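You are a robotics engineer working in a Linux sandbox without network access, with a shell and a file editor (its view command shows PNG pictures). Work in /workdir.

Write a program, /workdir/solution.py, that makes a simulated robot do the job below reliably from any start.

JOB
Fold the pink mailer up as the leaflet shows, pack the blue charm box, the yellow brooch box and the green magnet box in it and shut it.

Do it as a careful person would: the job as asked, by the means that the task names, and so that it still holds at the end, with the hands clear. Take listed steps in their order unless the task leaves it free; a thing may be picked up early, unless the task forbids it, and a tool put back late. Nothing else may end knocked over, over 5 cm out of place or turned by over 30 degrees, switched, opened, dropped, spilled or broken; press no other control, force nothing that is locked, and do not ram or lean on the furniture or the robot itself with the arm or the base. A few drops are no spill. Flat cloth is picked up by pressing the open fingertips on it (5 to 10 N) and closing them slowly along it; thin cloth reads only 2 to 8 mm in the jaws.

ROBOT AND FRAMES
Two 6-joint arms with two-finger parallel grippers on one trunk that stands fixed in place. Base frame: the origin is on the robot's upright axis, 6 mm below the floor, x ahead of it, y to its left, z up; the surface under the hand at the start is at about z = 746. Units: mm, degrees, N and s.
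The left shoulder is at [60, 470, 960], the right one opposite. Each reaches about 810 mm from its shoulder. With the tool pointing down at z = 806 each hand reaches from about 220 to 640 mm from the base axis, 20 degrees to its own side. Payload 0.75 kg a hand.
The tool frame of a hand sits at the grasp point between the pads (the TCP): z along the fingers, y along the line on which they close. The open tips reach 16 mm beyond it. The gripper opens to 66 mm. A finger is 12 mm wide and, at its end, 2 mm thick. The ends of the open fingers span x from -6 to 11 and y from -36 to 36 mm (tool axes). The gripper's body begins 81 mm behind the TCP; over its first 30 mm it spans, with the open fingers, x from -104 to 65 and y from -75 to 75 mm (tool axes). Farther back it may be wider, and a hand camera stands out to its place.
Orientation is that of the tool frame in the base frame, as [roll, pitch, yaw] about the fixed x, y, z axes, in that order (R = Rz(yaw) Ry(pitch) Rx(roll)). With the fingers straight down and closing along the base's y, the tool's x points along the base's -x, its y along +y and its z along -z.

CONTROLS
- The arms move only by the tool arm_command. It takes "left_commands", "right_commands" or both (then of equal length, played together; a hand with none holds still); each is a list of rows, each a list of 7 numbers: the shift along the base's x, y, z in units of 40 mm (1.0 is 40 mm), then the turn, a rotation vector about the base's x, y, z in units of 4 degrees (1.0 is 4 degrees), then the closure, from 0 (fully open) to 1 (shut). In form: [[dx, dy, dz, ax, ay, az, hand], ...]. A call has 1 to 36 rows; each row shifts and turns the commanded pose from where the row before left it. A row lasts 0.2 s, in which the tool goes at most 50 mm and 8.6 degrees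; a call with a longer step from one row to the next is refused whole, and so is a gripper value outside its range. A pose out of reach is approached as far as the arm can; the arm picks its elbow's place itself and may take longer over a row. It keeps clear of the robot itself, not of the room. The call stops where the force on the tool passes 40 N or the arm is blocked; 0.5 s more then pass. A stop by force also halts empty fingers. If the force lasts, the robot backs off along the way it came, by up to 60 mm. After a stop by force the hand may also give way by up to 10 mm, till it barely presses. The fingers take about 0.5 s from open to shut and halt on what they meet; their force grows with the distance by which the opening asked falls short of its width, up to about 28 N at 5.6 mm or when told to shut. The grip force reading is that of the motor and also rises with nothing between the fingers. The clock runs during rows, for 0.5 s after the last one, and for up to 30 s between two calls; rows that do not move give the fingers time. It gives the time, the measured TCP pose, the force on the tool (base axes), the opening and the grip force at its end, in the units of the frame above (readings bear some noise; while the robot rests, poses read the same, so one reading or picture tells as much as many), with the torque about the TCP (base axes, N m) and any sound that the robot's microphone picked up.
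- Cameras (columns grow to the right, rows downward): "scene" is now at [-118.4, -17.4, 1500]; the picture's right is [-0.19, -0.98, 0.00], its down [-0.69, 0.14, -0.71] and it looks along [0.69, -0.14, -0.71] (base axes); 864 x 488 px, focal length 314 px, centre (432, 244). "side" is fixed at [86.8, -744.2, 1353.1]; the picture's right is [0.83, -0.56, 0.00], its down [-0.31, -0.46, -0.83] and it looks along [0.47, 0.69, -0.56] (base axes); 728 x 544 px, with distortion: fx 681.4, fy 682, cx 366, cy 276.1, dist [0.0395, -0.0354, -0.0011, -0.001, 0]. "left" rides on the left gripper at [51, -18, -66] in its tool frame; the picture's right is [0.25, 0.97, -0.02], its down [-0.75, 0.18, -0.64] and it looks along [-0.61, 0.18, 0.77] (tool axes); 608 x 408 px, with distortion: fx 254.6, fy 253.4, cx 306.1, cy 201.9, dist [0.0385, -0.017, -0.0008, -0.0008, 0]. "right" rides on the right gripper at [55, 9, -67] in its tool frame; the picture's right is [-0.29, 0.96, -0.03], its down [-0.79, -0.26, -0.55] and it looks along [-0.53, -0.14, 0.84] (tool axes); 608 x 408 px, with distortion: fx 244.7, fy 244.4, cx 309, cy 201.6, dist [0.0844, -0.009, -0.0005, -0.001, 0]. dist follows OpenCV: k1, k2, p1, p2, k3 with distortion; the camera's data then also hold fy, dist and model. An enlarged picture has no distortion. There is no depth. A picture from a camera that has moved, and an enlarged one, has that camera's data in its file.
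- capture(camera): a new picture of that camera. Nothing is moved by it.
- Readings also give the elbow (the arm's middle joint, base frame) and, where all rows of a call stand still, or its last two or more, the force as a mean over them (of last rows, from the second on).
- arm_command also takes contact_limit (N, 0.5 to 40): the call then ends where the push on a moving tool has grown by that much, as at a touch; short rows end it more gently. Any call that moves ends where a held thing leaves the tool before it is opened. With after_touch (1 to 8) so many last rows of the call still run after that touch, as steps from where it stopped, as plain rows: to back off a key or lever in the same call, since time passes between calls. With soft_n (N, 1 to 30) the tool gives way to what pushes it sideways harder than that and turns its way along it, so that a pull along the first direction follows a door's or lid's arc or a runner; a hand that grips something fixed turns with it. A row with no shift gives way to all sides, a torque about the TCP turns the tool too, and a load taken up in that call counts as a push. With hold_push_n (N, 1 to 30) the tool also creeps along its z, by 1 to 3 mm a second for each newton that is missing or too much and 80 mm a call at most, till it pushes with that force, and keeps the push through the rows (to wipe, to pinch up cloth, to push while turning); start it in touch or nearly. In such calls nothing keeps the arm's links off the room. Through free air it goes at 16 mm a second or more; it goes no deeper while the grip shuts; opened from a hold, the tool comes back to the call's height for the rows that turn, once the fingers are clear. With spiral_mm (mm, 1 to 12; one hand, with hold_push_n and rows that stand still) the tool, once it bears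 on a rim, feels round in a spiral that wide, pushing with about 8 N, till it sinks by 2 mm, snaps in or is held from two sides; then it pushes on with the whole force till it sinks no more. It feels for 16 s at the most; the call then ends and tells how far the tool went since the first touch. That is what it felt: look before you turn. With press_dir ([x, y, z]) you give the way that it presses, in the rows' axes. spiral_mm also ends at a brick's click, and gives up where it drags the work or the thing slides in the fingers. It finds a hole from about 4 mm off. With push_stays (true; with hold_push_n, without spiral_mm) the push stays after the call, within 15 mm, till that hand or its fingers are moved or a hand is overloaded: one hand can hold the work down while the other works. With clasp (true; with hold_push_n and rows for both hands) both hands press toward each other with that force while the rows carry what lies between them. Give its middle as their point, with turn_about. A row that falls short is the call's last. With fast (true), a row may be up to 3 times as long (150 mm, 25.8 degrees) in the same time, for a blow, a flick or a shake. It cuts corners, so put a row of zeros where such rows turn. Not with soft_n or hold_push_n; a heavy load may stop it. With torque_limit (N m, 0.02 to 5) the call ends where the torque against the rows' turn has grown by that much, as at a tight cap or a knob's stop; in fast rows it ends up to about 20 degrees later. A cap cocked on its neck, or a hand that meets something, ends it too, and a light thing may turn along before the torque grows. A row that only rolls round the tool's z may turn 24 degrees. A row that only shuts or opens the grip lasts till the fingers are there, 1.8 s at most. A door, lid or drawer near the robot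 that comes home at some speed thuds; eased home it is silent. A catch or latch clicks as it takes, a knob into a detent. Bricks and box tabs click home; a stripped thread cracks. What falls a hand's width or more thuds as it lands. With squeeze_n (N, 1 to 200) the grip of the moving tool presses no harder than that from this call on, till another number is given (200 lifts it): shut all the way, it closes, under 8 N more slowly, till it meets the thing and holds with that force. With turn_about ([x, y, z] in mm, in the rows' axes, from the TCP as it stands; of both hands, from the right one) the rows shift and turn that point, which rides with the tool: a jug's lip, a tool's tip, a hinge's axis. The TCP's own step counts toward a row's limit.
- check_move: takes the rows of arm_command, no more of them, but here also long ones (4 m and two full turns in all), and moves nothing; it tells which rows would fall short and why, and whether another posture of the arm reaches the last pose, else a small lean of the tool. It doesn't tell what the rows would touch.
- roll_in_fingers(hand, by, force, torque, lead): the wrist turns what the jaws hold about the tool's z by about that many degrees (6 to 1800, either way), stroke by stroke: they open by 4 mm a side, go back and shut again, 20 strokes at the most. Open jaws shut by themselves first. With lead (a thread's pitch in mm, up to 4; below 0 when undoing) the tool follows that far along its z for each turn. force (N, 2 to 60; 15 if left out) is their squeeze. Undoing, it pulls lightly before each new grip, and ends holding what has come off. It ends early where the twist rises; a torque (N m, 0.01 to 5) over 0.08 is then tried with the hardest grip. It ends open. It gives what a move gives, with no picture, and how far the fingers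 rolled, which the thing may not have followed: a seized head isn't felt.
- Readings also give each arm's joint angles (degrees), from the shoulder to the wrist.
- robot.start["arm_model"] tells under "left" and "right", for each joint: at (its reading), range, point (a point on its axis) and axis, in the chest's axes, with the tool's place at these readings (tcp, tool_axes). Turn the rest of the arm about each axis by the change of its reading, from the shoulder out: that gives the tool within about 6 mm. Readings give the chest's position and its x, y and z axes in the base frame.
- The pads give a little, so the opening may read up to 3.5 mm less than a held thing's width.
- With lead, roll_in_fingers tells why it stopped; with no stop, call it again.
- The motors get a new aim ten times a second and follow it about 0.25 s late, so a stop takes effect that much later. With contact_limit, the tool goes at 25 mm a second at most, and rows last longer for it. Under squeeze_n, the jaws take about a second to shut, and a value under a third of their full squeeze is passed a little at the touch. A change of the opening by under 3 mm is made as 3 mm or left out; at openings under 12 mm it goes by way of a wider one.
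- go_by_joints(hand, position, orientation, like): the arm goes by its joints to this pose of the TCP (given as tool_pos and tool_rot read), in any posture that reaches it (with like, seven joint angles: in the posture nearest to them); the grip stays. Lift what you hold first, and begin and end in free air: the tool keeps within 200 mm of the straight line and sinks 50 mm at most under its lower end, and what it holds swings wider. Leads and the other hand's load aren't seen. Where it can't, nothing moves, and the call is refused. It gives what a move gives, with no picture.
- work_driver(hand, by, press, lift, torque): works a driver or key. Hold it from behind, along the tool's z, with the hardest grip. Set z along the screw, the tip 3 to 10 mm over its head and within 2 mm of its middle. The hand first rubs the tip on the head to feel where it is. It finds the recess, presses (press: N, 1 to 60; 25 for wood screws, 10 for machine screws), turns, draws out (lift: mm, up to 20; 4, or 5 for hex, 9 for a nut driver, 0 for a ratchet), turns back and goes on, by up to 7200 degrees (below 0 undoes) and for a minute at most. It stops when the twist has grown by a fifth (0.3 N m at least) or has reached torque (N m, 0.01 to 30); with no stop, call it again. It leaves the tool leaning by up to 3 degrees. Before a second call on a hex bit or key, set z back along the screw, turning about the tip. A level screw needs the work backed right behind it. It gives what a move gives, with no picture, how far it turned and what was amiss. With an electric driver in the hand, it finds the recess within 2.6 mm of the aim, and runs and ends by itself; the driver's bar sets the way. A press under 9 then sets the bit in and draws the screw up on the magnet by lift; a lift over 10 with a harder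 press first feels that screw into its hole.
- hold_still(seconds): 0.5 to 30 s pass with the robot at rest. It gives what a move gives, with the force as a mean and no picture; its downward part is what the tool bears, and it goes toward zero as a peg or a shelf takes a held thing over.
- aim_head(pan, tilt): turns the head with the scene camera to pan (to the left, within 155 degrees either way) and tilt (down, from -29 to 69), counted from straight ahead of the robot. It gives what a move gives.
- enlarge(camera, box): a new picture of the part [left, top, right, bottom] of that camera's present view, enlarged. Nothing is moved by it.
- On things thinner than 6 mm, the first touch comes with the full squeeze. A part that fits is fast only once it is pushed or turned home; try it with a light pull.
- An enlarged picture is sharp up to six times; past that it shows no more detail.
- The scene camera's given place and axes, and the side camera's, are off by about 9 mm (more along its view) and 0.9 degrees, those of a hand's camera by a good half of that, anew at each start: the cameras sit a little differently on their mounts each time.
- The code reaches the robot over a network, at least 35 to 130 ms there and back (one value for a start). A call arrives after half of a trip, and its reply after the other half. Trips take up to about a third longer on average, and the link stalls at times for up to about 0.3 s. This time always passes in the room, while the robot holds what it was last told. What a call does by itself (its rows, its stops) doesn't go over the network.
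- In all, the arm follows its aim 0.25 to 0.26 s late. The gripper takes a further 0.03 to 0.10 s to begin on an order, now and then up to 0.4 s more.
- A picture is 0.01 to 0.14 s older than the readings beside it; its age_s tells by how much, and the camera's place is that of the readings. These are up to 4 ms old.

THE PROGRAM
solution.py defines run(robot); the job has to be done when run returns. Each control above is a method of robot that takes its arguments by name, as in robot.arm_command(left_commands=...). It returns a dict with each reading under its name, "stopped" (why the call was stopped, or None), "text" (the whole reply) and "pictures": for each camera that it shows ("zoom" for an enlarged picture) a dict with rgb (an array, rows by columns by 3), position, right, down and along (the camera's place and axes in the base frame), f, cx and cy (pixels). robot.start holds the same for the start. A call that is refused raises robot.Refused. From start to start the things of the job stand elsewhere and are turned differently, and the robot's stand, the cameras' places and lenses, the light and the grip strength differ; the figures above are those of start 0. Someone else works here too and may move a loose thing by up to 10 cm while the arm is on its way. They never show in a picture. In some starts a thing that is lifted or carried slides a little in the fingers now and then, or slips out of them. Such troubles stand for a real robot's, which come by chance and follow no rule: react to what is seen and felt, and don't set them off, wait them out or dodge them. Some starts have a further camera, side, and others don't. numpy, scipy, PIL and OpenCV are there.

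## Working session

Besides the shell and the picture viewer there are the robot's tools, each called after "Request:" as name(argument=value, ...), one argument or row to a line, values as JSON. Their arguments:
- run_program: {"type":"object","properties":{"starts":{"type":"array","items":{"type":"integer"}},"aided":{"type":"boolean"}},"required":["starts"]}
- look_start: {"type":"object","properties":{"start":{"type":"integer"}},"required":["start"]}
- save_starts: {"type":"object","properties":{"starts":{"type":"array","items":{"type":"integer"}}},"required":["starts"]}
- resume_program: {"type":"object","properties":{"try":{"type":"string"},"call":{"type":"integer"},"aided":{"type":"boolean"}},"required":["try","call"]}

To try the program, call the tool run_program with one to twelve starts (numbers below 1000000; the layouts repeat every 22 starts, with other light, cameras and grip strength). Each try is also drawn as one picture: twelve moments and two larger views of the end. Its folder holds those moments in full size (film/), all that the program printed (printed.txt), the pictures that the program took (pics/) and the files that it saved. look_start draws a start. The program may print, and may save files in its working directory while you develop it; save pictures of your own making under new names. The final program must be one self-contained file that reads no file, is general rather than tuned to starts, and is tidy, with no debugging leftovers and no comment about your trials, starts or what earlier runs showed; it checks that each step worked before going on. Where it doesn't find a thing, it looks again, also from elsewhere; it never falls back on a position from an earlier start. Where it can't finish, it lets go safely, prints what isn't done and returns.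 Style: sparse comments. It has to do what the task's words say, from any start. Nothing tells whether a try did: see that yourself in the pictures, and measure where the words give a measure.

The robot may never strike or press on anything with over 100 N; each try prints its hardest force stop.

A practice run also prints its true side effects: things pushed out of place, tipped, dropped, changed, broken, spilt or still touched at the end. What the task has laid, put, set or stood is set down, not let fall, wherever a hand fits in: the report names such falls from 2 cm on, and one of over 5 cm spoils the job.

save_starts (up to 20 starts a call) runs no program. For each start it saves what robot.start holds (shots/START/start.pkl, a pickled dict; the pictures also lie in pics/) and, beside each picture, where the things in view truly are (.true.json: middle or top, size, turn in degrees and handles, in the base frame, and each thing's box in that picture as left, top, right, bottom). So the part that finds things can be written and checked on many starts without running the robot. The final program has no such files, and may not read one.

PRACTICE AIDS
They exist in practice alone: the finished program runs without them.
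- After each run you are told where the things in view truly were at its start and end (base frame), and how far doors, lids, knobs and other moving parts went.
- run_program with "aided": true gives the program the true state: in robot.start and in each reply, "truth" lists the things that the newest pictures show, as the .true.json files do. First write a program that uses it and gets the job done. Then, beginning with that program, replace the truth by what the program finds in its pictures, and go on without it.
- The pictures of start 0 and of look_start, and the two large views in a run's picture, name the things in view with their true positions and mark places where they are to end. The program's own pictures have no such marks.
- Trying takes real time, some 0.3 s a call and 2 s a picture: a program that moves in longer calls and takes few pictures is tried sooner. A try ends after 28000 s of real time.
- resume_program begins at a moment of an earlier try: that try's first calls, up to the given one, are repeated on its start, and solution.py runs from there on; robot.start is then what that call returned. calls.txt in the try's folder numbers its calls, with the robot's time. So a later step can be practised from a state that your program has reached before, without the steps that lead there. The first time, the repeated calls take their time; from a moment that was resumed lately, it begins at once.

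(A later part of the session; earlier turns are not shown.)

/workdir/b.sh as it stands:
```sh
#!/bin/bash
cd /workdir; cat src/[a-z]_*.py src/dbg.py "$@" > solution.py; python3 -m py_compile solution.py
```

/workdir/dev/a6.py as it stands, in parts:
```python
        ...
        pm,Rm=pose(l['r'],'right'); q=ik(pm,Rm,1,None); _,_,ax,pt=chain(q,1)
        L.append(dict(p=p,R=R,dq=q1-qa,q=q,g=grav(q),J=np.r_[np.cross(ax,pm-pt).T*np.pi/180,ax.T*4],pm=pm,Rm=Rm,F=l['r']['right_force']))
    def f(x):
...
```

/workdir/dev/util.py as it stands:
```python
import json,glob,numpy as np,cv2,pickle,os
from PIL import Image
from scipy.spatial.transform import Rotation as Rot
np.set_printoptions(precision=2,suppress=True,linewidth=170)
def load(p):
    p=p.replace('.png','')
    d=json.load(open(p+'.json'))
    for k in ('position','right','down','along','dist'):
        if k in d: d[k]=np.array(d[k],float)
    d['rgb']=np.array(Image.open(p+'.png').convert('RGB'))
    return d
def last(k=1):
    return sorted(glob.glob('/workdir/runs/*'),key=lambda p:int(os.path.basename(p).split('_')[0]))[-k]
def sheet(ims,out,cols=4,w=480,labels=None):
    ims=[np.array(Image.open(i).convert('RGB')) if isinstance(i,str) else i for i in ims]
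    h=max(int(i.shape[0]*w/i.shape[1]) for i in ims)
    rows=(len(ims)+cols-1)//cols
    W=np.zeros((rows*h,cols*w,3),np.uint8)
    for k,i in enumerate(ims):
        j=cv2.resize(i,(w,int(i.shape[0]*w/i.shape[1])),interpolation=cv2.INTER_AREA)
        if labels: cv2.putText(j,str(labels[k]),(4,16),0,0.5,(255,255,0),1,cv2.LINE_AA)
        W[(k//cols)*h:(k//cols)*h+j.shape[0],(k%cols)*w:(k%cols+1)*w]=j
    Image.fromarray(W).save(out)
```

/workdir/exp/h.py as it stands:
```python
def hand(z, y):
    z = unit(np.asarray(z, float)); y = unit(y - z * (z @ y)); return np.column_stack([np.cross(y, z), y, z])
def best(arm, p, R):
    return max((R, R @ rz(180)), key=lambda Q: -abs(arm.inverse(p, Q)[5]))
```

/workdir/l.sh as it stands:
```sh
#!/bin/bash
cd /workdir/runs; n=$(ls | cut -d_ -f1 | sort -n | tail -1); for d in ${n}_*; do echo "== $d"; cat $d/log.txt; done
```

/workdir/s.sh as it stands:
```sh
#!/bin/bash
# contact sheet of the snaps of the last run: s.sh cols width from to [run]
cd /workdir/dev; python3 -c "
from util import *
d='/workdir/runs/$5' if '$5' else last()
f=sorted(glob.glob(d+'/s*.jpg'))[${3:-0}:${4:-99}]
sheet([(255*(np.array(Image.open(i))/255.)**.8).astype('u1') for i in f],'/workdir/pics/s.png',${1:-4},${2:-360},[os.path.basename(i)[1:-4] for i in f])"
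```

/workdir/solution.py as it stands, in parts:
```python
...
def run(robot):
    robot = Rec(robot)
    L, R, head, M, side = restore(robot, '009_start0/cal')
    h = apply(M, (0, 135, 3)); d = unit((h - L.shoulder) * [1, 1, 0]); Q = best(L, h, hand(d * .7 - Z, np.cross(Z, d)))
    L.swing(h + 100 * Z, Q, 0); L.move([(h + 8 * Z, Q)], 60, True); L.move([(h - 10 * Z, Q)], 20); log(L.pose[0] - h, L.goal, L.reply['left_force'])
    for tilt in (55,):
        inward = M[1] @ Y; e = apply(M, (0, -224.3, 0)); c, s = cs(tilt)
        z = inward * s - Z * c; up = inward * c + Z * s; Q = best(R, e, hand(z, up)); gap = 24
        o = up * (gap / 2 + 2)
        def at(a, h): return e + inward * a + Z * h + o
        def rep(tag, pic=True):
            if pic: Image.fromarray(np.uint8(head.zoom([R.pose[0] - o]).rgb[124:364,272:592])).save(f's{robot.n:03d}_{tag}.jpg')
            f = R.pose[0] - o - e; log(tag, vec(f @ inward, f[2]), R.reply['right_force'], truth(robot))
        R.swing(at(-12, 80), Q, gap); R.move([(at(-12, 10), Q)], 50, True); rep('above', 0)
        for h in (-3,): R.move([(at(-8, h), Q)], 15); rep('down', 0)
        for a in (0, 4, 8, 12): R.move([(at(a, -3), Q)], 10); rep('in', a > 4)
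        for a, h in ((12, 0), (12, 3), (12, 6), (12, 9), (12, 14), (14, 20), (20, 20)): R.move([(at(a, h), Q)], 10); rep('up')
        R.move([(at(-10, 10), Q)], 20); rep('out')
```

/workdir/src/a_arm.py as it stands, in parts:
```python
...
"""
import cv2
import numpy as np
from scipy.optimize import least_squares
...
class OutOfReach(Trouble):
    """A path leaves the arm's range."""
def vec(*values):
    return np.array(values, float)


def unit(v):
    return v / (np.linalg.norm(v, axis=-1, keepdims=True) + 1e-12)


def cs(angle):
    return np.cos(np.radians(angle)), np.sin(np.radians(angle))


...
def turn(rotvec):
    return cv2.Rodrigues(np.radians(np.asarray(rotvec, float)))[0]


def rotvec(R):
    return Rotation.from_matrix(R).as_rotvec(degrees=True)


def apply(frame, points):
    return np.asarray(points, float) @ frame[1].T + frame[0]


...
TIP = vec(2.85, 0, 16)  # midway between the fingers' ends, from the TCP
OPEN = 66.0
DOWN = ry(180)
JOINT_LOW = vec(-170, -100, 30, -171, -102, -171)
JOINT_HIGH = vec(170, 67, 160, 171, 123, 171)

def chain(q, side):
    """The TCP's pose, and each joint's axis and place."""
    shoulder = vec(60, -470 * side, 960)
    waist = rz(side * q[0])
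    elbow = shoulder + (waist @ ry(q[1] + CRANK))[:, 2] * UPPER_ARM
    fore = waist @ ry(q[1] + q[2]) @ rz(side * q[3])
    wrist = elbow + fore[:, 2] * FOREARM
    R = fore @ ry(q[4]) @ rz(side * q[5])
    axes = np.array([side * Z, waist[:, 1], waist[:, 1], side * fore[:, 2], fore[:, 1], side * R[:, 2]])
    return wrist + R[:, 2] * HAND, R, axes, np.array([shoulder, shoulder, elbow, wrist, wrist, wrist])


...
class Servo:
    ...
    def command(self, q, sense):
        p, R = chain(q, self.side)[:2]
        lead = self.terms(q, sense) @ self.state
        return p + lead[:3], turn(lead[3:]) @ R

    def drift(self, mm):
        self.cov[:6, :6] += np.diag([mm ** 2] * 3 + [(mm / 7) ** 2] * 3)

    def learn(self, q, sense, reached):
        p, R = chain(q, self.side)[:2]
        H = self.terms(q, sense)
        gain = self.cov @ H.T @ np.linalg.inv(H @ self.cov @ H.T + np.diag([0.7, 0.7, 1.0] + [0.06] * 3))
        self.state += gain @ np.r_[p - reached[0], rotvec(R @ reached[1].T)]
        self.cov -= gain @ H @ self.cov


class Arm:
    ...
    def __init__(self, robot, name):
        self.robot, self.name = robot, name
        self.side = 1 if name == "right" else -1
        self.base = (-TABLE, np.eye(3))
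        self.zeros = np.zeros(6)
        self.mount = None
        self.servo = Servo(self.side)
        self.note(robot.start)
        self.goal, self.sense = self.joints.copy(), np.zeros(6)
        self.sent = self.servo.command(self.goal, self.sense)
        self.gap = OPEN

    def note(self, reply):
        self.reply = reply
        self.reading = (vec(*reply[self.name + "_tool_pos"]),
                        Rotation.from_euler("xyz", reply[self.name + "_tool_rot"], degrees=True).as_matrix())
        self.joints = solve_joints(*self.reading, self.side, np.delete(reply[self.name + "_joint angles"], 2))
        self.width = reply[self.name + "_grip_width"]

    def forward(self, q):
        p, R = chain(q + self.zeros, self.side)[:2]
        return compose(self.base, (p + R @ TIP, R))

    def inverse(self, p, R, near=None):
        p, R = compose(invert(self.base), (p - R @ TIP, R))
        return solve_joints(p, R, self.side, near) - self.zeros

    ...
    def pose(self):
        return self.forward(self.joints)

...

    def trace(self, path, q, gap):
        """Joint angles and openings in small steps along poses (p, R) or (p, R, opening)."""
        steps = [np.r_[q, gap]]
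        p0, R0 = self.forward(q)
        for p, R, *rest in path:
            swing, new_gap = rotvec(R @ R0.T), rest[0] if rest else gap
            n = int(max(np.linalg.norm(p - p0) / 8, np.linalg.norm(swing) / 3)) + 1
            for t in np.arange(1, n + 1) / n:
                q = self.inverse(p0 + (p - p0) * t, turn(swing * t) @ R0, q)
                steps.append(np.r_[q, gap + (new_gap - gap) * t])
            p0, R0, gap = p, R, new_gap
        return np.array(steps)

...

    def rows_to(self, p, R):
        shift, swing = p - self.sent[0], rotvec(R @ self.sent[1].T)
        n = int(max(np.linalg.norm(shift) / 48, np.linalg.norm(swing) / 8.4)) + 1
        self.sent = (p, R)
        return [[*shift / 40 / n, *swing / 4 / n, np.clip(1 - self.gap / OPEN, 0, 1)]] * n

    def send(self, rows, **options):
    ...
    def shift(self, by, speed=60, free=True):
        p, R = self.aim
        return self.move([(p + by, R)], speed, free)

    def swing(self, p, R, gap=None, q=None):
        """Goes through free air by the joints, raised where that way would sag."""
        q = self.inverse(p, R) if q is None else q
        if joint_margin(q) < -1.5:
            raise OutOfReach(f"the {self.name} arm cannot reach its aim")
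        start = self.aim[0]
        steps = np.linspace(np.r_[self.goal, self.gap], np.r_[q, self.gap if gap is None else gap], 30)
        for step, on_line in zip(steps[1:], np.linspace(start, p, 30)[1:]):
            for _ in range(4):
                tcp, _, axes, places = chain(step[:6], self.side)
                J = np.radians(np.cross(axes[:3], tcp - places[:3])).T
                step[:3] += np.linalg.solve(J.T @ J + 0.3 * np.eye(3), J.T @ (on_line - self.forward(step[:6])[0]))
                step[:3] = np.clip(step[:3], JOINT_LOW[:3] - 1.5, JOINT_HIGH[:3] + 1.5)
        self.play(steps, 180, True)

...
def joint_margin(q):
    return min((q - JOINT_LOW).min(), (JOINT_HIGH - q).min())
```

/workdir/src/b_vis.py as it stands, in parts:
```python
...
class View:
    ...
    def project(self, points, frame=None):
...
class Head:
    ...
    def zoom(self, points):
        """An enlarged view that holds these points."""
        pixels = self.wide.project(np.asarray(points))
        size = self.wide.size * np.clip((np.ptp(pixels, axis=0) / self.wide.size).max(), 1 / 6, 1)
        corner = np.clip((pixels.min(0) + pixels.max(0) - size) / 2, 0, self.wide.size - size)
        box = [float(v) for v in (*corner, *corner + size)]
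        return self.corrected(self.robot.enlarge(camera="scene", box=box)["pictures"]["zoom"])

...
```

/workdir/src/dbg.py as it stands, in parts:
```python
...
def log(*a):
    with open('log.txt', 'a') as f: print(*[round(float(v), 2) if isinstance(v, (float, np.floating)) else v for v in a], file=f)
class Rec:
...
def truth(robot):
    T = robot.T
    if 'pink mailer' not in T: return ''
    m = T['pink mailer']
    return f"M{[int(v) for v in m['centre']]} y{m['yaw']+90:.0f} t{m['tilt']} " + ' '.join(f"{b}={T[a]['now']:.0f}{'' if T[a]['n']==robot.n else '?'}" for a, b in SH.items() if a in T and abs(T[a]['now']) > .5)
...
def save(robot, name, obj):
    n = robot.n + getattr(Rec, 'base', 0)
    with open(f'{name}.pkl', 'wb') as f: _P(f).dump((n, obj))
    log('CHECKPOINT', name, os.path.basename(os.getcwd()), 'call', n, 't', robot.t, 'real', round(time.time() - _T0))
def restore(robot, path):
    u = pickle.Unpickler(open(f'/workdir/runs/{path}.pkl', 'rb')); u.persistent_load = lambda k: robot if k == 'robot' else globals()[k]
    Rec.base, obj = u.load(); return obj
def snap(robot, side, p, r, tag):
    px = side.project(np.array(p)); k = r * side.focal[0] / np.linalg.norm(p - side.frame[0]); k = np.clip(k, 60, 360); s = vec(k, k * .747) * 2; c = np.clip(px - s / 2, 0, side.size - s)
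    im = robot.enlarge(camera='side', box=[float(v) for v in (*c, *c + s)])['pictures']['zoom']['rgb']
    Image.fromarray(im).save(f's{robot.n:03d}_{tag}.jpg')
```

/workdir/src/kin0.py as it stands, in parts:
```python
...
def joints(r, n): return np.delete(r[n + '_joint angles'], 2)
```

View /workdir/pics/s.png

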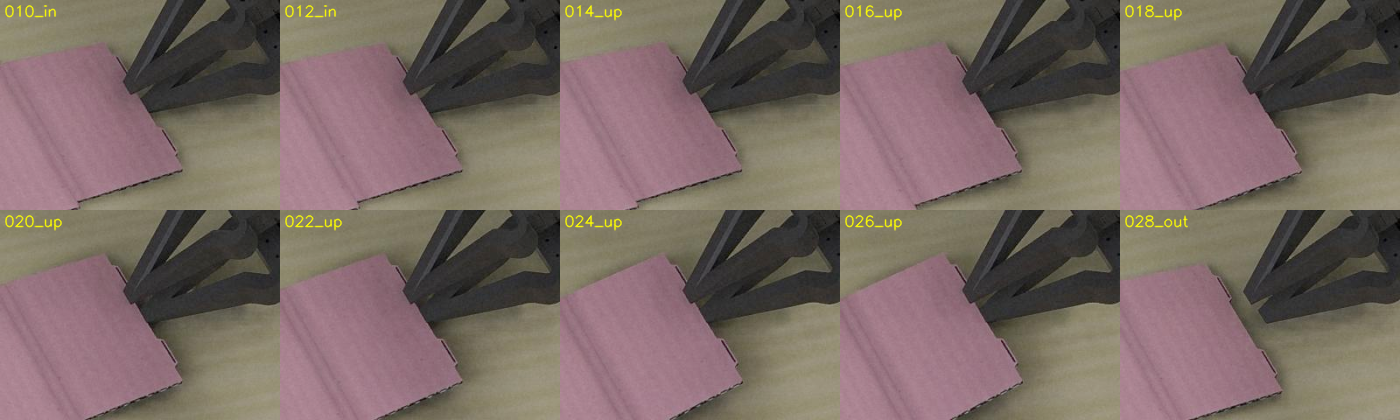

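```bash
cd /workdir; python3 - <<'EOF'
s=open('src/a_arm.py').read()
a=s.index("    def trace("); b=s.index("    def rows_to(")
s=s[:a]+'''    def trace(self, path, q):
        """Joint angles, opening and push in small steps along a list of Way."""
        extra = np.r_[self.gap, self.push]
        steps = [np.r_[q, extra]]
        p0, R0 = self.forward(q)
        for p, R, gap, push in path:
            swing, new = rotvec(R @ R0.T), np.r_[extra[0] if gap is None else gap, push]
            n = int(max(np.linalg.norm(p - p0) / 8, np.linalg.norm(swing) / 3)) + 1
            for t in np.arange(1, n + 1) / n:
                q = self.inverse(p0 + (p - p0) * t, turn(swing * t) @ R0, q)
                steps.append(np.r_[q, extra + (new - extra) * t])
            p0, R0, extra = p, R, new
        return np.array(steps)

    def move(self, path, speed=60, free=False):
        """Follows a path; free says that it ends in the air."""
        steps = self.trace(path, self.goal)
        if joint_margin(steps[1:, :6]) < -1.5:
            raise OutOfReach(f"the {self.name} arm cannot follow its path")
        return self.play(steps, speed, free)

    def play(self, steps, speed, free):
        points = np.array([self.forward(s[:6])[0] for s in steps])
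        change = np.abs(np.diff(steps, axis=0))
        spans = np.max([np.linalg.norm(np.diff(points, axis=0), axis=1) / speed,
                        change[:, :6].max(axis=1) / min(34.0, 10 + speed / 3),
                        change[:, 6] / 60, change[:, 7:].max(axis=1) / 15], axis=0) + 1e-6
        clock = np.r_[0, np.cumsum(spans)]
        n = int(clock[-1] / 0.2) + 3
        pace = np.minimum(1, np.minimum(np.arange(1, n + 1) / 2, (np.arange(n, 0, -1) - 0.6) / 3))
        rows, last = [], self.goal + self.servo.give(self.goal, self.push)
        for t in np.cumsum(pace) / pace.sum() * clock[-1]:
            step = vec(*(np.interp(t, clock, column) for column in steps.T))
            self.goal, self.gap, self.push = step[:6], step[6], step[7:]
            q = self.goal + self.servo.give(self.goal, self.push)
            self.sense, last = np.clip(self.sense + (q - last) / 0.06, -1, 1), q
            rows += self.rows_to(*self.servo.command(q, self.sense))
        heard = ""
        for part in np.array_split(rows + [[0.0] * 6 + rows[-1][6:]], len(rows) // 36 + 1):
            heard += self.send(part.tolist())
        if free:
            self.servo.learn(self.goal, self.sense, self.reading)
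        return heard

'''+s[b:]
s=s.replace('''    def drift(self, mm):''','''    def give(self, q, push):
        """How far the joints yield when the fingers' ends push with this force."""
        p, R, axes, places = chain(q, self.side)
        return np.degrees(np.cross(axes, p + R @ TIP - places) @ push / 1000 / STIFFNESS)

    def drift(self, mm):''')
s=s.replace("JOINT_LOW =","STIFFNESS = vec(135, 95, 180, 40, 43, 30)  # N m / rad\nJOINT_LOW =").replace("vec(-170, -100, 30,","vec(-170, -100, 35,")
s=s.replace('''

def chain(''','''Way = namedtuple("Way", "p R gap push", defaults=(None, np.zeros(3)))


def chain(''',1).replace("import cv2\n","from collections import namedtuple\n\nimport cv2\n")
s=s.replace("        self.gap = OPEN\n","        self.gap, self.push = OPEN, np.zeros(3)\n")
s=s.replace("self.move([(p + by, R)]","self.move([Way(p + by, R)]")
s=s.replace("np.linspace(np.r_[self.goal, self.gap], np.r_[q, self.gap if gap is None else gap], 30)","np.linspace(np.r_[self.goal, self.gap, self.push], np.r_[q, self.gap if gap is None else gap, 0, 0, 0], 30)")
s=s.replace("            self.goal, self.sense = self.joints.copy(), np.zeros(6)\n","            self.goal, self.sense, self.push = self.joints.copy(), np.zeros(6), np.zeros(3)\n")
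open('src/a_arm.py','w').write(s)
s=open('src/dbg.py').read()
s+='''Arm.push = np.zeros(3)
def shot(robot, head, p, tag, r=60):
    v = head.zoom([p + r * X, p - r * X, p + r * Y, p - r * Y]); c = v.project(p).astype(int); k = int(r * v.focal[0] / np.linalg.norm(p - v.frame[0]))
    Image.fromarray(np.uint8(v.rgb)).crop((c[0] - k * 1.25, c[1] - k, c[0] + k * 1.25, c[1] + k)).save(f's{robot.n:03d}_{tag}.jpg')


'''
open('src/dbg.py','w').write(s)
EOF
cat > exp/e3.py <<'EOF'
def run(robot):
    robot = Rec(robot)
    L, R, head, M, side = restore(robot, '009_start0/cal')
    h = apply(M, (0, 135, 3)); d = unit((h - L.shoulder) * [1, 1, 0]); Q = best(L, h, hand(d * .6 - Z, np.cross(Z, d)))
    L.swing(h + 100 * Z, Q, 66); L.move([Way(h + 8 * Z, Q)], 60, True); L.move([Way(h, Q), Way(h, Q, None, -10 * Z)], 20); log(L.pose[0] - h, L.goal, L.reply['left_force'])
    inward = M[1] @ X; e = apply(M, (-56.5, 30, 1.5)); c, s = cs(25)
    z = inward * s - Z * c; up = inward * c + Z * s; Q = best(R, e, hand(z, up))
    def at(a, r, off=0): c, s = cs(a); return e - inward * (r * c + off * s) + Z * (r * s - off * c)
    def rep(tag, pic=False):
        if pic: snap(robot, side, e + 20 * Z, 130, tag)
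        f = R.pose[0] - e; log(tag, vec(f @ inward, f[2]), R.reply['right_force'], truth(robot))
    R.swing(at(0, 72) + 100 * Z, Q, 0); R.move([Way(at(0, 72) + 8 * Z, Q)], 50, True)
    R.move([Way(at(0, 72, 1.5), Q, None, -2 * Z), Way(at(0, 64, 1.5), Q, None, -2 * Z), Way(at(0, 64, 1.5), Q, None, -2 * Z + 4 * inward)], 15); rep('in', 1)
    for a0, a1 in ((0, 15), (15, 30), (30, 45)):
        R.move([Way(at(a, 64, 1), Q, None, 4 * unit(e - at(a, 64))) for a in range(a0, a1 + 1, 5)], 15); rep(f'a{a1}', a1 == 45)
    R.move([Way(at(35, 95), Q)], 30); rep('out', 1)
    for t in (1, 4): R.note(robot.hold_still(seconds=t)); rep('wait')
    for top in (70, 90, 110, 130, 150):
        R.move([Way(at(5, 85), Q), Way(at(2, 75), Q), Way(at(2, 50), Q)], 40)
        P = [Way(at(a, 48 if a < 90 else 55, 3), Q) for a in range(10, top + 1, 10)]
        R.move(P, 40); rep(f'a{top}', top in (90, 130, 150))
        R.move(P[::-1][:-1] + [Way(at(15, 80), Q)], 60); rep('out')
        for t in (5,): R.note(robot.hold_still(seconds=t)); rep('wait')
    for t in (20, 30): R.note(robot.hold_still(seconds=t)); rep('wait')
EOF
./b.sh exp/h.py exp/e3.py
```

```text
(no output)
```

Request:
resume_program(
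  try="009_start0",
  call=46,
  aided=true,
)

```text
start 0: the program ran to its end; ended at 263 s after 40 calls; force stops 0; side effects: mailer left side is still touched; mailer left roll is still touched; picture: runs/012_start0/film.png
truly, at the start (base frame, mm): pink mailer middle [407.0, -212.0, 747.0], turned -87.0 degrees; blue charm box middle [514.0, 93.0, 759.0], turned -51.0 degrees; pink mailer inside top [411.0, -212.0, 749.0], turned -87.0 degrees; yellow brooch box middle [340.0, 71.0, 759.0], turned -22.0 degrees; green magnet box middle [420.0, 90.0, 759.0], turned 131.0 degrees; white order tray middle [423.0, 79.0, 752.0], turned -85.0 degrees; pink mailer left inner wall middle [397.0, -18.0, 747.0], turned to 0.0 degrees (shut 90.0, open 0.0); pink mailer left wall top middle [398.0, -52.0, 747.0], turned to 0.0 degrees (shut 90.0, open 0.0); pink mailer left outer wall middle [400.0, -87.0, 747.0], turned to -0.0 degrees (shut 90.0, open 0.0); pink mailer left front ear middle [314.0, -102.0, 747.0], turned to -0.0 degrees (shut 90.0, open 0.0); pink mailer front wall middle [320.0, -217.0, 747.0], turned to 0.0 degrees (shut 90.0, open 0.0); pink mailer left back ear middle [487.0, -92.0, 747.0], turned to 0.0 degrees (shut 90.0, open 0.0); apple doll arm middle [542.0, 261.0, 767.0], turned -87.0 degrees; pink mailer right front ear middle [327.0, -332.0, 747.0], turned to -0.0 degrees (shut 90.0, open 0.0); pink mailer right outer wall middle [414.0, -337.0, 747.0], turned to -0.0 degrees (shut 90.0, open 0.0); pink mailer back wall middle [495.0, -207.0, 747.0], turned to -0.0 degrees (shut 90.0, open 0.0)
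truly, at the end (base frame, mm): pink mailer middle [407.0, -212.0, 747.0], turned -87.0 degrees; blue charm box middle [514.0, 93.0, 759.0], turned -51.0 degrees; pink mailer inside top [411.0, -212.0, 749.0], turned -87.0 degrees; yellow brooch box middle [340.0, 71.0, 759.0], turned -22.0 degrees; green magnet box middle [420.0, 90.0, 759.0], turned 131.0 degrees; pink mailer left outer wall middle [400.0, -87.0, 747.0], turned to -0.0 degrees (shut 90.0, open 0.0); pink mailer left wall top middle [398.0, -52.0, 747.0], turned to 0.4 degrees (shut 90.0, open 0.0); pink mailer left inner wall middle [397.0, -18.0, 747.0], turned to -0.0 degrees (shut 90.0, open 0.0); pink mailer left front ear middle [314.0, -102.0, 747.0], turned to 0.0 degrees (shut 90.0, open 0.0); pink mailer left back ear middle [487.0, -92.0, 747.0], turned to 0.0 degrees (shut 90.0, open 0.0); white order tray middle [423.0, 79.0, 752.0], turned -85.0 degrees; pink mailer front wall middle [320.0, -217.0, 747.0], turned to 0.0 degrees (shut 90.0, open 0.0); pink mailer back wall middle [495.0, -207.0, 747.0], turned to -0.0 degrees (shut 90.0, open 0.0); pink mailer left lid wing middle [576.0, -97.0, 747.0], turned to 0.0 degrees (shut 90.0, open 0.0); pink mailer lid middle [581.0, -202.0, 747.0], turned to 0.0 degrees (shut 90.0, open 0.0); pink mailer right front ear middle [327.0, -331.0, 747.0], turned to -0.0 degrees (shut 90.0, open 0.0)
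truly, parts that move: pink mailer left inner wall turns from 90 (shut) to 0 (open) degrees: 0 at the start, 0 to 0 on the way, -0 at the end; pink mailer left wall top turns from 90 (shut) to 0 (open) degrees: 0 at the start, 0 to 0.4 on the way, 0.4 at the end; pink mailer left outer wall turns from 90 (shut) to 0 (open) degrees: -0 at the start, -0 to -0 on the way, -0 at the end; pink mailer left front ear turns from 90 (shut) to 0 (open) degrees: -0 at the start, -0 to -0 on the way, 0 at the end; pink mailer front wall turns from 90 (shut) to 0 (open) degrees: 0 at the start, 0 to 0 on the way, 0 at the end; pink mailer left back ear turns from 90 (shut) to 0 (open) degrees: 0 at the start, 0 to 0 on the way, 0 at the end; pink mailer right front ear turns from 90 (shut) to 0 (open) degrees: -0 at the start, -0 to -0 on the way, -0 at the end; pink mailer right outer wall turns from 90 (shut) to 0 (open) degrees: -0 at the start, -0 to -0 on the way, -0 at the end
```

```bash
/workdir/l.sh; /workdir/s.sh 3 360
```

```text
== 012_start0
[-1.9 -0.6  2.7] [56.9 52.8 68.4  4.2 27.3  0.1] [-2.0, 2.7, 25.7]
   ! 5 ["right hand out of reach, approached as far as the arm can: row 8 (row 8: the arm would meet the robot's body; short by 10.0 mm and 0.0 degrees)"]
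   ! 6 ["right hand out of reach, approached as far as the arm can: row 1 (row 1: the arm would meet the robot's body; short by 16.0 mm and 0.0 degrees)"]
in [-72.8  40.3] [2.0, 2.5, 3.6] M[407, -212, 747] y3 t0 
a15 [-78.1  44.8] [0.4, 0.2, -5.9] M[407, -212, 747] y3 t0 
a30 [-73.  58.] [-1.5, -2.2, -5.9] M[407, -212, 747] y3 t0 
a45 [-64.8  68.8] [-2.4, -2.3, -6.6] M[407, -212, 747] y3 t0 
out [-101.8   79.7] [3.3, 7.8, -4.7] M[407, -212, 747] y3 t0 
wait [-101.8   79.7] [4.1, 6.8, -5.7] M[407, -212, 747] y3 t0 
wait [-101.8   79.7] [3.7, 7.1, -5.4] M[407, -212, 747] y3 t0 
   ! 16 ["right hand out of reach, approached as far as the arm can: row 6 (row 6: the arm would meet the robot's body; short by 5.0 mm and 0.0 degrees)"]
a70 [-79.8  84.5] [-0.9, -1.4, -6.7] M[407, -212, 747] y3 t0 
out [-142.1   58.3] [3.3, 7.6, -5.6] M[407, -212, 747] y3 t0 
wait [-142.2   58.3] [1.8, 7.1, -5.7] M[407, -212, 747] y3 t0 
   ! 20 ["right hand out of reach, approached as far as the arm can: row 1 (row 1: the arm would meet the robot's body; short by 20.0 mm and 2.0 degrees)"]
a90 [-91.6 125.9] [-0.5, -0.4, -7.1] M[407, -212, 747] y3 t0 
out [-172.8   87.8] [2.5, 7.9, -3.9] M[407, -212, 747] y3 t0 
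wait [-172.8   87.8] [1.9, 8.0, -4.2] M[407, -212, 747] y3 t0 
   ! 25 ["right hand out of reach, approached as far as the arm can: row 1 (row 1: the arm would meet the robot's body; short by 14.0 mm and 2.0 degrees)"]
a110 [-109.8  138.4] [-3.6, -7.8, -0.1] M[407, -212, 747] y3 t0 
out [-204.1  111. ] [0.6, 4.5, -3.8] M[407, -212, 747] y3 t0 
wait [-204.1  111. ] [1.7, 5.0, -3.5] M[407, -212, 747] y3 t0 
a130 [-92.  130.8] [-3.4, -6.0, 1.9] M[407, -212, 747] y3 t0 
out [-205.  110.] [1.7, 0.4, -5.8] M[407, -212, 747] y3 t0 
wait [-205.  110.] [1.4, 0.0, -7.0] M[407, -212, 747] y3 t0 
a150 [-77.6 116.6] [-4.0, -6.1, 1.5] M[407, -212, 747] y3 t0 
out [-205.4  110.5] [1.3, 3.9, -5.5] M[407, -212, 747] y3 t0 
wait [-205.4  110.5] [0.9, 2.9, -4.8] M[407, -212, 747] y3 t0 
wait [-205.4  110.6] [0.5, 3.8, -5.3] M[407, -212, 747] y3 t0 
wait [-205.4  110.6] [0.7, 2.8, -5.7] M[407, -212, 747] y3 t0 
```

View /workdir/pics/s.png

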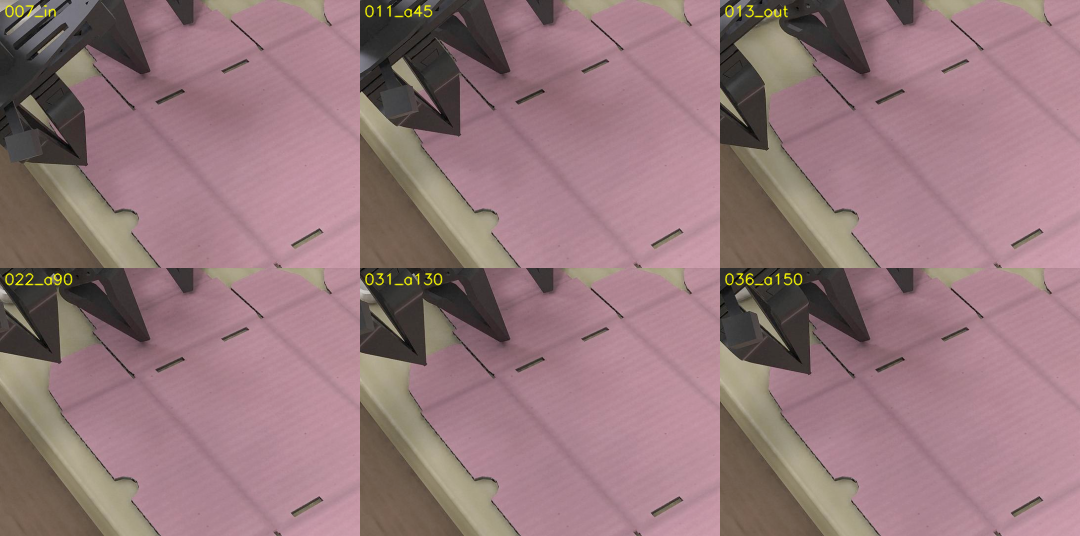

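```bash
cd /workdir && ls && cat b.sh l.sh s.sh && cat src/a_arm.py
```

```text
__pycache__
b.sh
dev
exp
l.sh
pics
runs
s.sh
shots
solution.py
src
start0
#!/bin/bash
cd /workdir; cat src/[a-z]_*.py src/dbg.py "$@" > solution.py; python3 -m py_compile solution.py
#!/bin/bash
cd /workdir/runs; n=$(ls | cut -d_ -f1 | sort -n | tail -1); for d in ${n}_*; do echo "== $d"; cat $d/log.txt; done
#!/bin/bash
# contact sheet of the snaps of the last run: s.sh cols width from to [run]
cd /workdir/dev; python3 -c "
from util import *
d='/workdir/runs/$5' if '$5' else last()
f=sorted(glob.glob(d+'/s*.jpg'))[${3:-0}:${4:-99}]
sheet([(255*(np.array(Image.open(i))/255.)**.8).astype('u1') for i in f],'/workdir/pics/s.png',${1:-4},${2:-360},[os.path.basename(i)[1:-4] for i in f])"
"""Folds a roll-end mailer, packs three small boxes in it and shuts it.

Lengths are in mm and angles in degrees. The world frame is the base frame with z = 0 on the table.
"""
from collections import namedtuple

import cv2
import numpy as np
from scipy.optimize import least_squares
from scipy.spatial.transform import Rotation

TABLE = np.array([0.0, 0.0, 742.0])  # first guess only; the cameras measure the true height
X, Y, Z = np.eye(3)


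class Trouble(Exception):
    """A step did not work."""


class OutOfReach(Trouble):
    """A path leaves the arm's range."""


def vec(*values):
    return np.array(values, float)


def unit(v):
    return v / (np.linalg.norm(v, axis=-1, keepdims=True) + 1e-12)


def cs(angle):
    return np.cos(np.radians(angle)), np.sin(np.radians(angle))


def bearing(y, x):
    return np.degrees(np.arctan2(y, x))


def wrap(angle, period=360):
    return (angle + period / 2) % period - period / 2


def rx(angle):
    c, s = cs(angle)
    return np.array([[1, 0, 0], [0, c, -s], [0, s, c]])


def ry(angle):
    c, s = cs(angle)
    return np.array([[c, 0, s], [0, 1, 0], [-s, 0, c]])


def rz(angle):
    c, s = cs(angle)
    return np.array([[c, -s, 0], [s, c, 0], [0, 0, 1]])


def turn(rotvec):
    return cv2.Rodrigues(np.radians(np.asarray(rotvec, float)))[0]


def rotvec(R):
    return Rotation.from_matrix(R).as_rotvec(degrees=True)


def apply(frame, points):
    return np.asarray(points, float) @ frame[1].T + frame[0]


def compose(a, b):
    return a[1] @ b[0] + a[0], a[1] @ b[1]


def invert(frame):
    return -frame[0] @ frame[1], frame[1].T


# ---------------------------------------------------------------- arms

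UPPER_ARM, CRANK, FOREARM, HAND = 305.94, 11.31, 300.0, 199.7
TIP = vec(2.85, 0, 16)  # midway between the fingers' ends, from the TCP
OPEN = 66.0
DOWN = ry(180)
STIFFNESS = vec(135, 95, 180, 40, 43, 30)  # N m / rad
JOINT_LOW = vec(-170, -100, 35, -171, -102, -171)
JOINT_HIGH = vec(170, 67, 160, 171, 123, 171)
Way = namedtuple("Way", "p R gap push", defaults=(None, np.zeros(3)))


def chain(q, side):
    """The TCP's pose, and each joint's axis and place."""
    shoulder = vec(60, -470 * side, 960)
    waist = rz(side * q[0])
    elbow = shoulder + (waist @ ry(q[1] + CRANK))[:, 2] * UPPER_ARM
    fore = waist @ ry(q[1] + q[2]) @ rz(side * q[3])
    wrist = elbow + fore[:, 2] * FOREARM
    R = fore @ ry(q[4]) @ rz(side * q[5])
    axes = np.array([side * Z, waist[:, 1], waist[:, 1], side * fore[:, 2], fore[:, 1], side * R[:, 2]])
    return wrist + R[:, 2] * HAND, R, axes, np.array([shoulder, shoulder, elbow, wrist, wrist, wrist])


def solve_joints(p, R, side, near=None):
    w = p - R[:, 2] * HAND - vec(60, -470 * side, 960)
    d = np.linalg.norm(w)
    heading, slope = bearing(w[1], w[0]), bearing(np.hypot(w[0], w[1]), w[2])
    a, b = (np.degrees(np.arccos(np.clip((m * m + d * d - n * n) / (2 * m * d), -1, 1)))
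            for m, n in ((UPPER_ARM, FOREARM), (FOREARM, UPPER_ARM)))
    W = (rz(heading) @ ry(slope + b)).T @ R
    q = vec(side * heading, slope - a - CRANK, a + b + CRANK, side * bearing(W[1, 2], W[0, 2]),
            bearing(np.hypot(W[0, 2], W[1, 2]), W[2, 2]), side * bearing(W[2, 1], -W[2, 0]))
    if near is None:
        return q
    options = [near + wrap(o - near) for o in (q, q * [1, 1, 1, 1, -1, 1] + [0, 0, 0, 180, 0, 180])]
    return min(options, key=lambda o: np.abs(o - near).sum())


class Servo:
    """Learns how far the soft joints trail their command, and leads them by that much."""

    def __init__(self, side):
        self.side = side
        # the command's offset (6), the joints' dead bands (6), their sag (5), the band's growth with load
        self.state = np.r_[np.zeros(6), 0.16, 0.65, 0.45, 0.12, 0.2, 0.2, -0.2, -0.12, 0, 0, 0, 0.06]
        self.cov = np.diag(np.r_[4, 4, 6, 1, 1, 1, 0.07, 0.25, 0.15, 0.1, 0.1, 0.1,
                                 0.08, 0.08, 0.5, 0.5, 1, 0.02] ** 2)

    def terms(self, q, sense):
        """Maps the state to the lead of the TCP's position and orientation."""
        p, R, axes, places = chain(q, self.side)
        J = np.r_[np.radians(np.cross(axes, p - places)).T, axes.T]
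        load = np.zeros(6)
        for mass, centre, n in ((0.8, 0.35 * places[1] + 0.65 * places[2], 2), (0.7, places[2:4].mean(0), 3),
                                (0.75, places[3] + R @ [-20, 0, 100], 6)):
            load[:n] -= 0.00981 * mass * np.cross(axes, centre - places)[:n, 2]
        offset = np.eye(6)
        offset[3:, 3:] = R
        return np.c_[offset, J * sense, (J * load)[:, 1:], J[:, 1] * sense[1] * abs(load[1])]

    def command(self, q, sense):
        p, R = chain(q, self.side)[:2]
        lead = self.terms(q, sense) @ self.state
        return p + lead[:3], turn(lead[3:]) @ R

    def give(self, q, push):
        """How far the joints yield when the fingers' ends push with this force."""
        p, R, axes, places = chain(q, self.side)
        return np.degrees(np.cross(axes, p + R @ TIP - places) @ push / 1000 / STIFFNESS)

    def drift(self, mm):
        self.cov[:6, :6] += np.diag([mm ** 2] * 3 + [(mm / 7) ** 2] * 3)

    def learn(self, q, sense, reached):
        p, R = chain(q, self.side)[:2]
        H = self.terms(q, sense)
        gain = self.cov @ H.T @ np.linalg.inv(H @ self.cov @ H.T + np.diag([0.7, 0.7, 1.0] + [0.06] * 3))
        self.state += gain @ np.r_[p - reached[0], rotvec(R @ reached[1].T)]
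        self.cov -= gain @ H @ self.cov


class Arm:
    """One arm. Its poses are those of the point between the fingers' ends, in the world frame."""

    def __init__(self, robot, name):
        self.robot, self.name = robot, name
        self.side = 1 if name == "right" else -1
        self.base = (-TABLE, np.eye(3))
        self.zeros = np.zeros(6)
        self.mount = None
        self.servo = Servo(self.side)
        self.note(robot.start)
        self.goal, self.sense = self.joints.copy(), np.zeros(6)
        self.sent = self.servo.command(self.goal, self.sense)
        self.gap, self.push = OPEN, np.zeros(3)

    def note(self, reply):
        self.reply = reply
        self.reading = (vec(*reply[self.name + "_tool_pos"]),
                        Rotation.from_euler("xyz", reply[self.name + "_tool_rot"], degrees=True).as_matrix())
        self.joints = solve_joints(*self.reading, self.side, np.delete(reply[self.name + "_joint angles"], 2))
        self.width = reply[self.name + "_grip_width"]

    def forward(self, q):
        p, R = chain(q + self.zeros, self.side)[:2]
        return compose(self.base, (p + R @ TIP, R))

    def inverse(self, p, R, near=None):
        p, R = compose(invert(self.base), (p - R @ TIP, R))
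        return solve_joints(p, R, self.side, near) - self.zeros

    @property
    def pose(self):
        return self.forward(self.joints)

    @property
    def aim(self):
        return self.forward(self.goal)

    @property
    def shoulder(self):
        return apply(self.base, vec(60, -470 * self.side, 960))

    def trace(self, path, q):
        """Joint angles, opening and push in small steps along a list of Way."""
        extra = np.r_[self.gap, self.push]
        steps = [np.r_[q, extra]]
        p0, R0 = self.forward(q)
        for p, R, gap, push in path:
            swing, new = rotvec(R @ R0.T), np.r_[extra[0] if gap is None else gap, push]
            n = int(max(np.linalg.norm(p - p0) / 8, np.linalg.norm(swing) / 3)) + 1
            for t in np.arange(1, n + 1) / n:
                q = self.inverse(p0 + (p - p0) * t, turn(swing * t) @ R0, q)
                steps.append(np.r_[q, extra + (new - extra) * t])
            p0, R0, extra = p, R, new
        return np.array(steps)

    def move(self, path, speed=60, free=False):
        """Follows a path; free says that it ends in the air."""
        steps = self.trace(path, self.goal)
        if joint_margin(steps[1:, :6]) < -1.5:
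            raise OutOfReach(f"the {self.name} arm cannot follow its path")
        return self.play(steps, speed, free)

    def play(self, steps, speed, free):
        points = np.array([self.forward(s[:6])[0] for s in steps])
        change = np.abs(np.diff(steps, axis=0))
        spans = np.max([np.linalg.norm(np.diff(points, axis=0), axis=1) / speed,
                        change[:, :6].max(axis=1) / min(34.0, 10 + speed / 3),
                        change[:, 6] / 60, change[:, 7:].max(axis=1) / 15], axis=0) + 1e-6
        clock = np.r_[0, np.cumsum(spans)]
        n = int(clock[-1] / 0.2) + 3
        pace = np.minimum(1, np.minimum(np.arange(1, n + 1) / 2, (np.arange(n, 0, -1) - 0.6) / 3))
        rows, last = [], self.goal + self.servo.give(self.goal, self.push)
        for t in np.cumsum(pace) / pace.sum() * clock[-1]:
            step = vec(*(np.interp(t, clock, column) for column in steps.T))
            self.goal, self.gap, self.push = step[:6], step[6], step[7:]
            q = self.goal + self.servo.give(self.goal, self.push)
            self.sense, last = np.clip(self.sense + (q - last) / 0.06, -1, 1), q
            rows += self.rows_to(*self.servo.command(q, self.sense))
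        heard = ""
        for part in np.array_split(rows + [[0.0] * 6 + rows[-1][6:]], len(rows) // 36 + 1):
            heard += self.send(part.tolist())
        if free:
            self.servo.learn(self.goal, self.sense, self.reading)
        return heard

    def rows_to(self, p, R):
        shift, swing = p - self.sent[0], rotvec(R @ self.sent[1].T)
        n = int(max(np.linalg.norm(shift) / 48, np.linalg.norm(swing) / 8.4)) + 1
        self.sent = (p, R)
        return [[*shift / 40 / n, *swing / 4 / n, np.clip(1 - self.gap / OPEN, 0, 1)]] * n

    def send(self, rows, **options):
        self.note(self.robot.arm_command(**{self.name + "_commands": rows}, **options))
        self.servo.drift(0.5)
        if self.reply["stopped"]:
            self.goal, self.sense, self.push = self.joints.copy(), np.zeros(6), np.zeros(3)
            self.sent = self.servo.command(self.goal, self.sense)
            self.servo.drift(8)
            raise Trouble(f"the {self.name} arm was stopped: {self.reply['stopped']}")
        return self.reply["text"]

    def grip(self, gap, **options):
        self.gap = gap
        return self.send([[0.0] * 6 + [float(np.clip(1 - gap / OPEN, 0, 1))]] * 2, **options)

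    def shift(self, by, speed=60, free=True):
        p, R = self.aim
        return self.move([Way(p + by, R)], speed, free)

    def swing(self, p, R, gap=None, q=None):
        """Goes through free air by the joints, raised where that way would sag."""
        q = self.inverse(p, R) if q is None else q
        if joint_margin(q) < -1.5:
            raise OutOfReach(f"the {self.name} arm cannot reach its aim")
        start = self.aim[0]
        steps = np.linspace(np.r_[self.goal, self.gap, self.push], np.r_[q, self.gap if gap is None else gap, 0, 0, 0], 30)
        for step, on_line in zip(steps[1:], np.linspace(start, p, 30)[1:]):
            for _ in range(4):
                tcp, _, axes, places = chain(step[:6], self.side)
                J = np.radians(np.cross(axes[:3], tcp - places[:3])).T
                step[:3] += np.linalg.solve(J.T @ J + 0.3 * np.eye(3), J.T @ (on_line - self.forward(step[:6])[0]))
                step[:3] = np.clip(step[:3], JOINT_LOW[:3] - 1.5, JOINT_HIGH[:3] + 1.5)
        self.play(steps, 180, True)

    def park(self):
        self.swing(vec(330, -500 * self.side, 300), DOWN, OPEN)


def joint_margin(q):
    return min((q - JOINT_LOW).min(), (JOINT_HIGH - q).min())
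```

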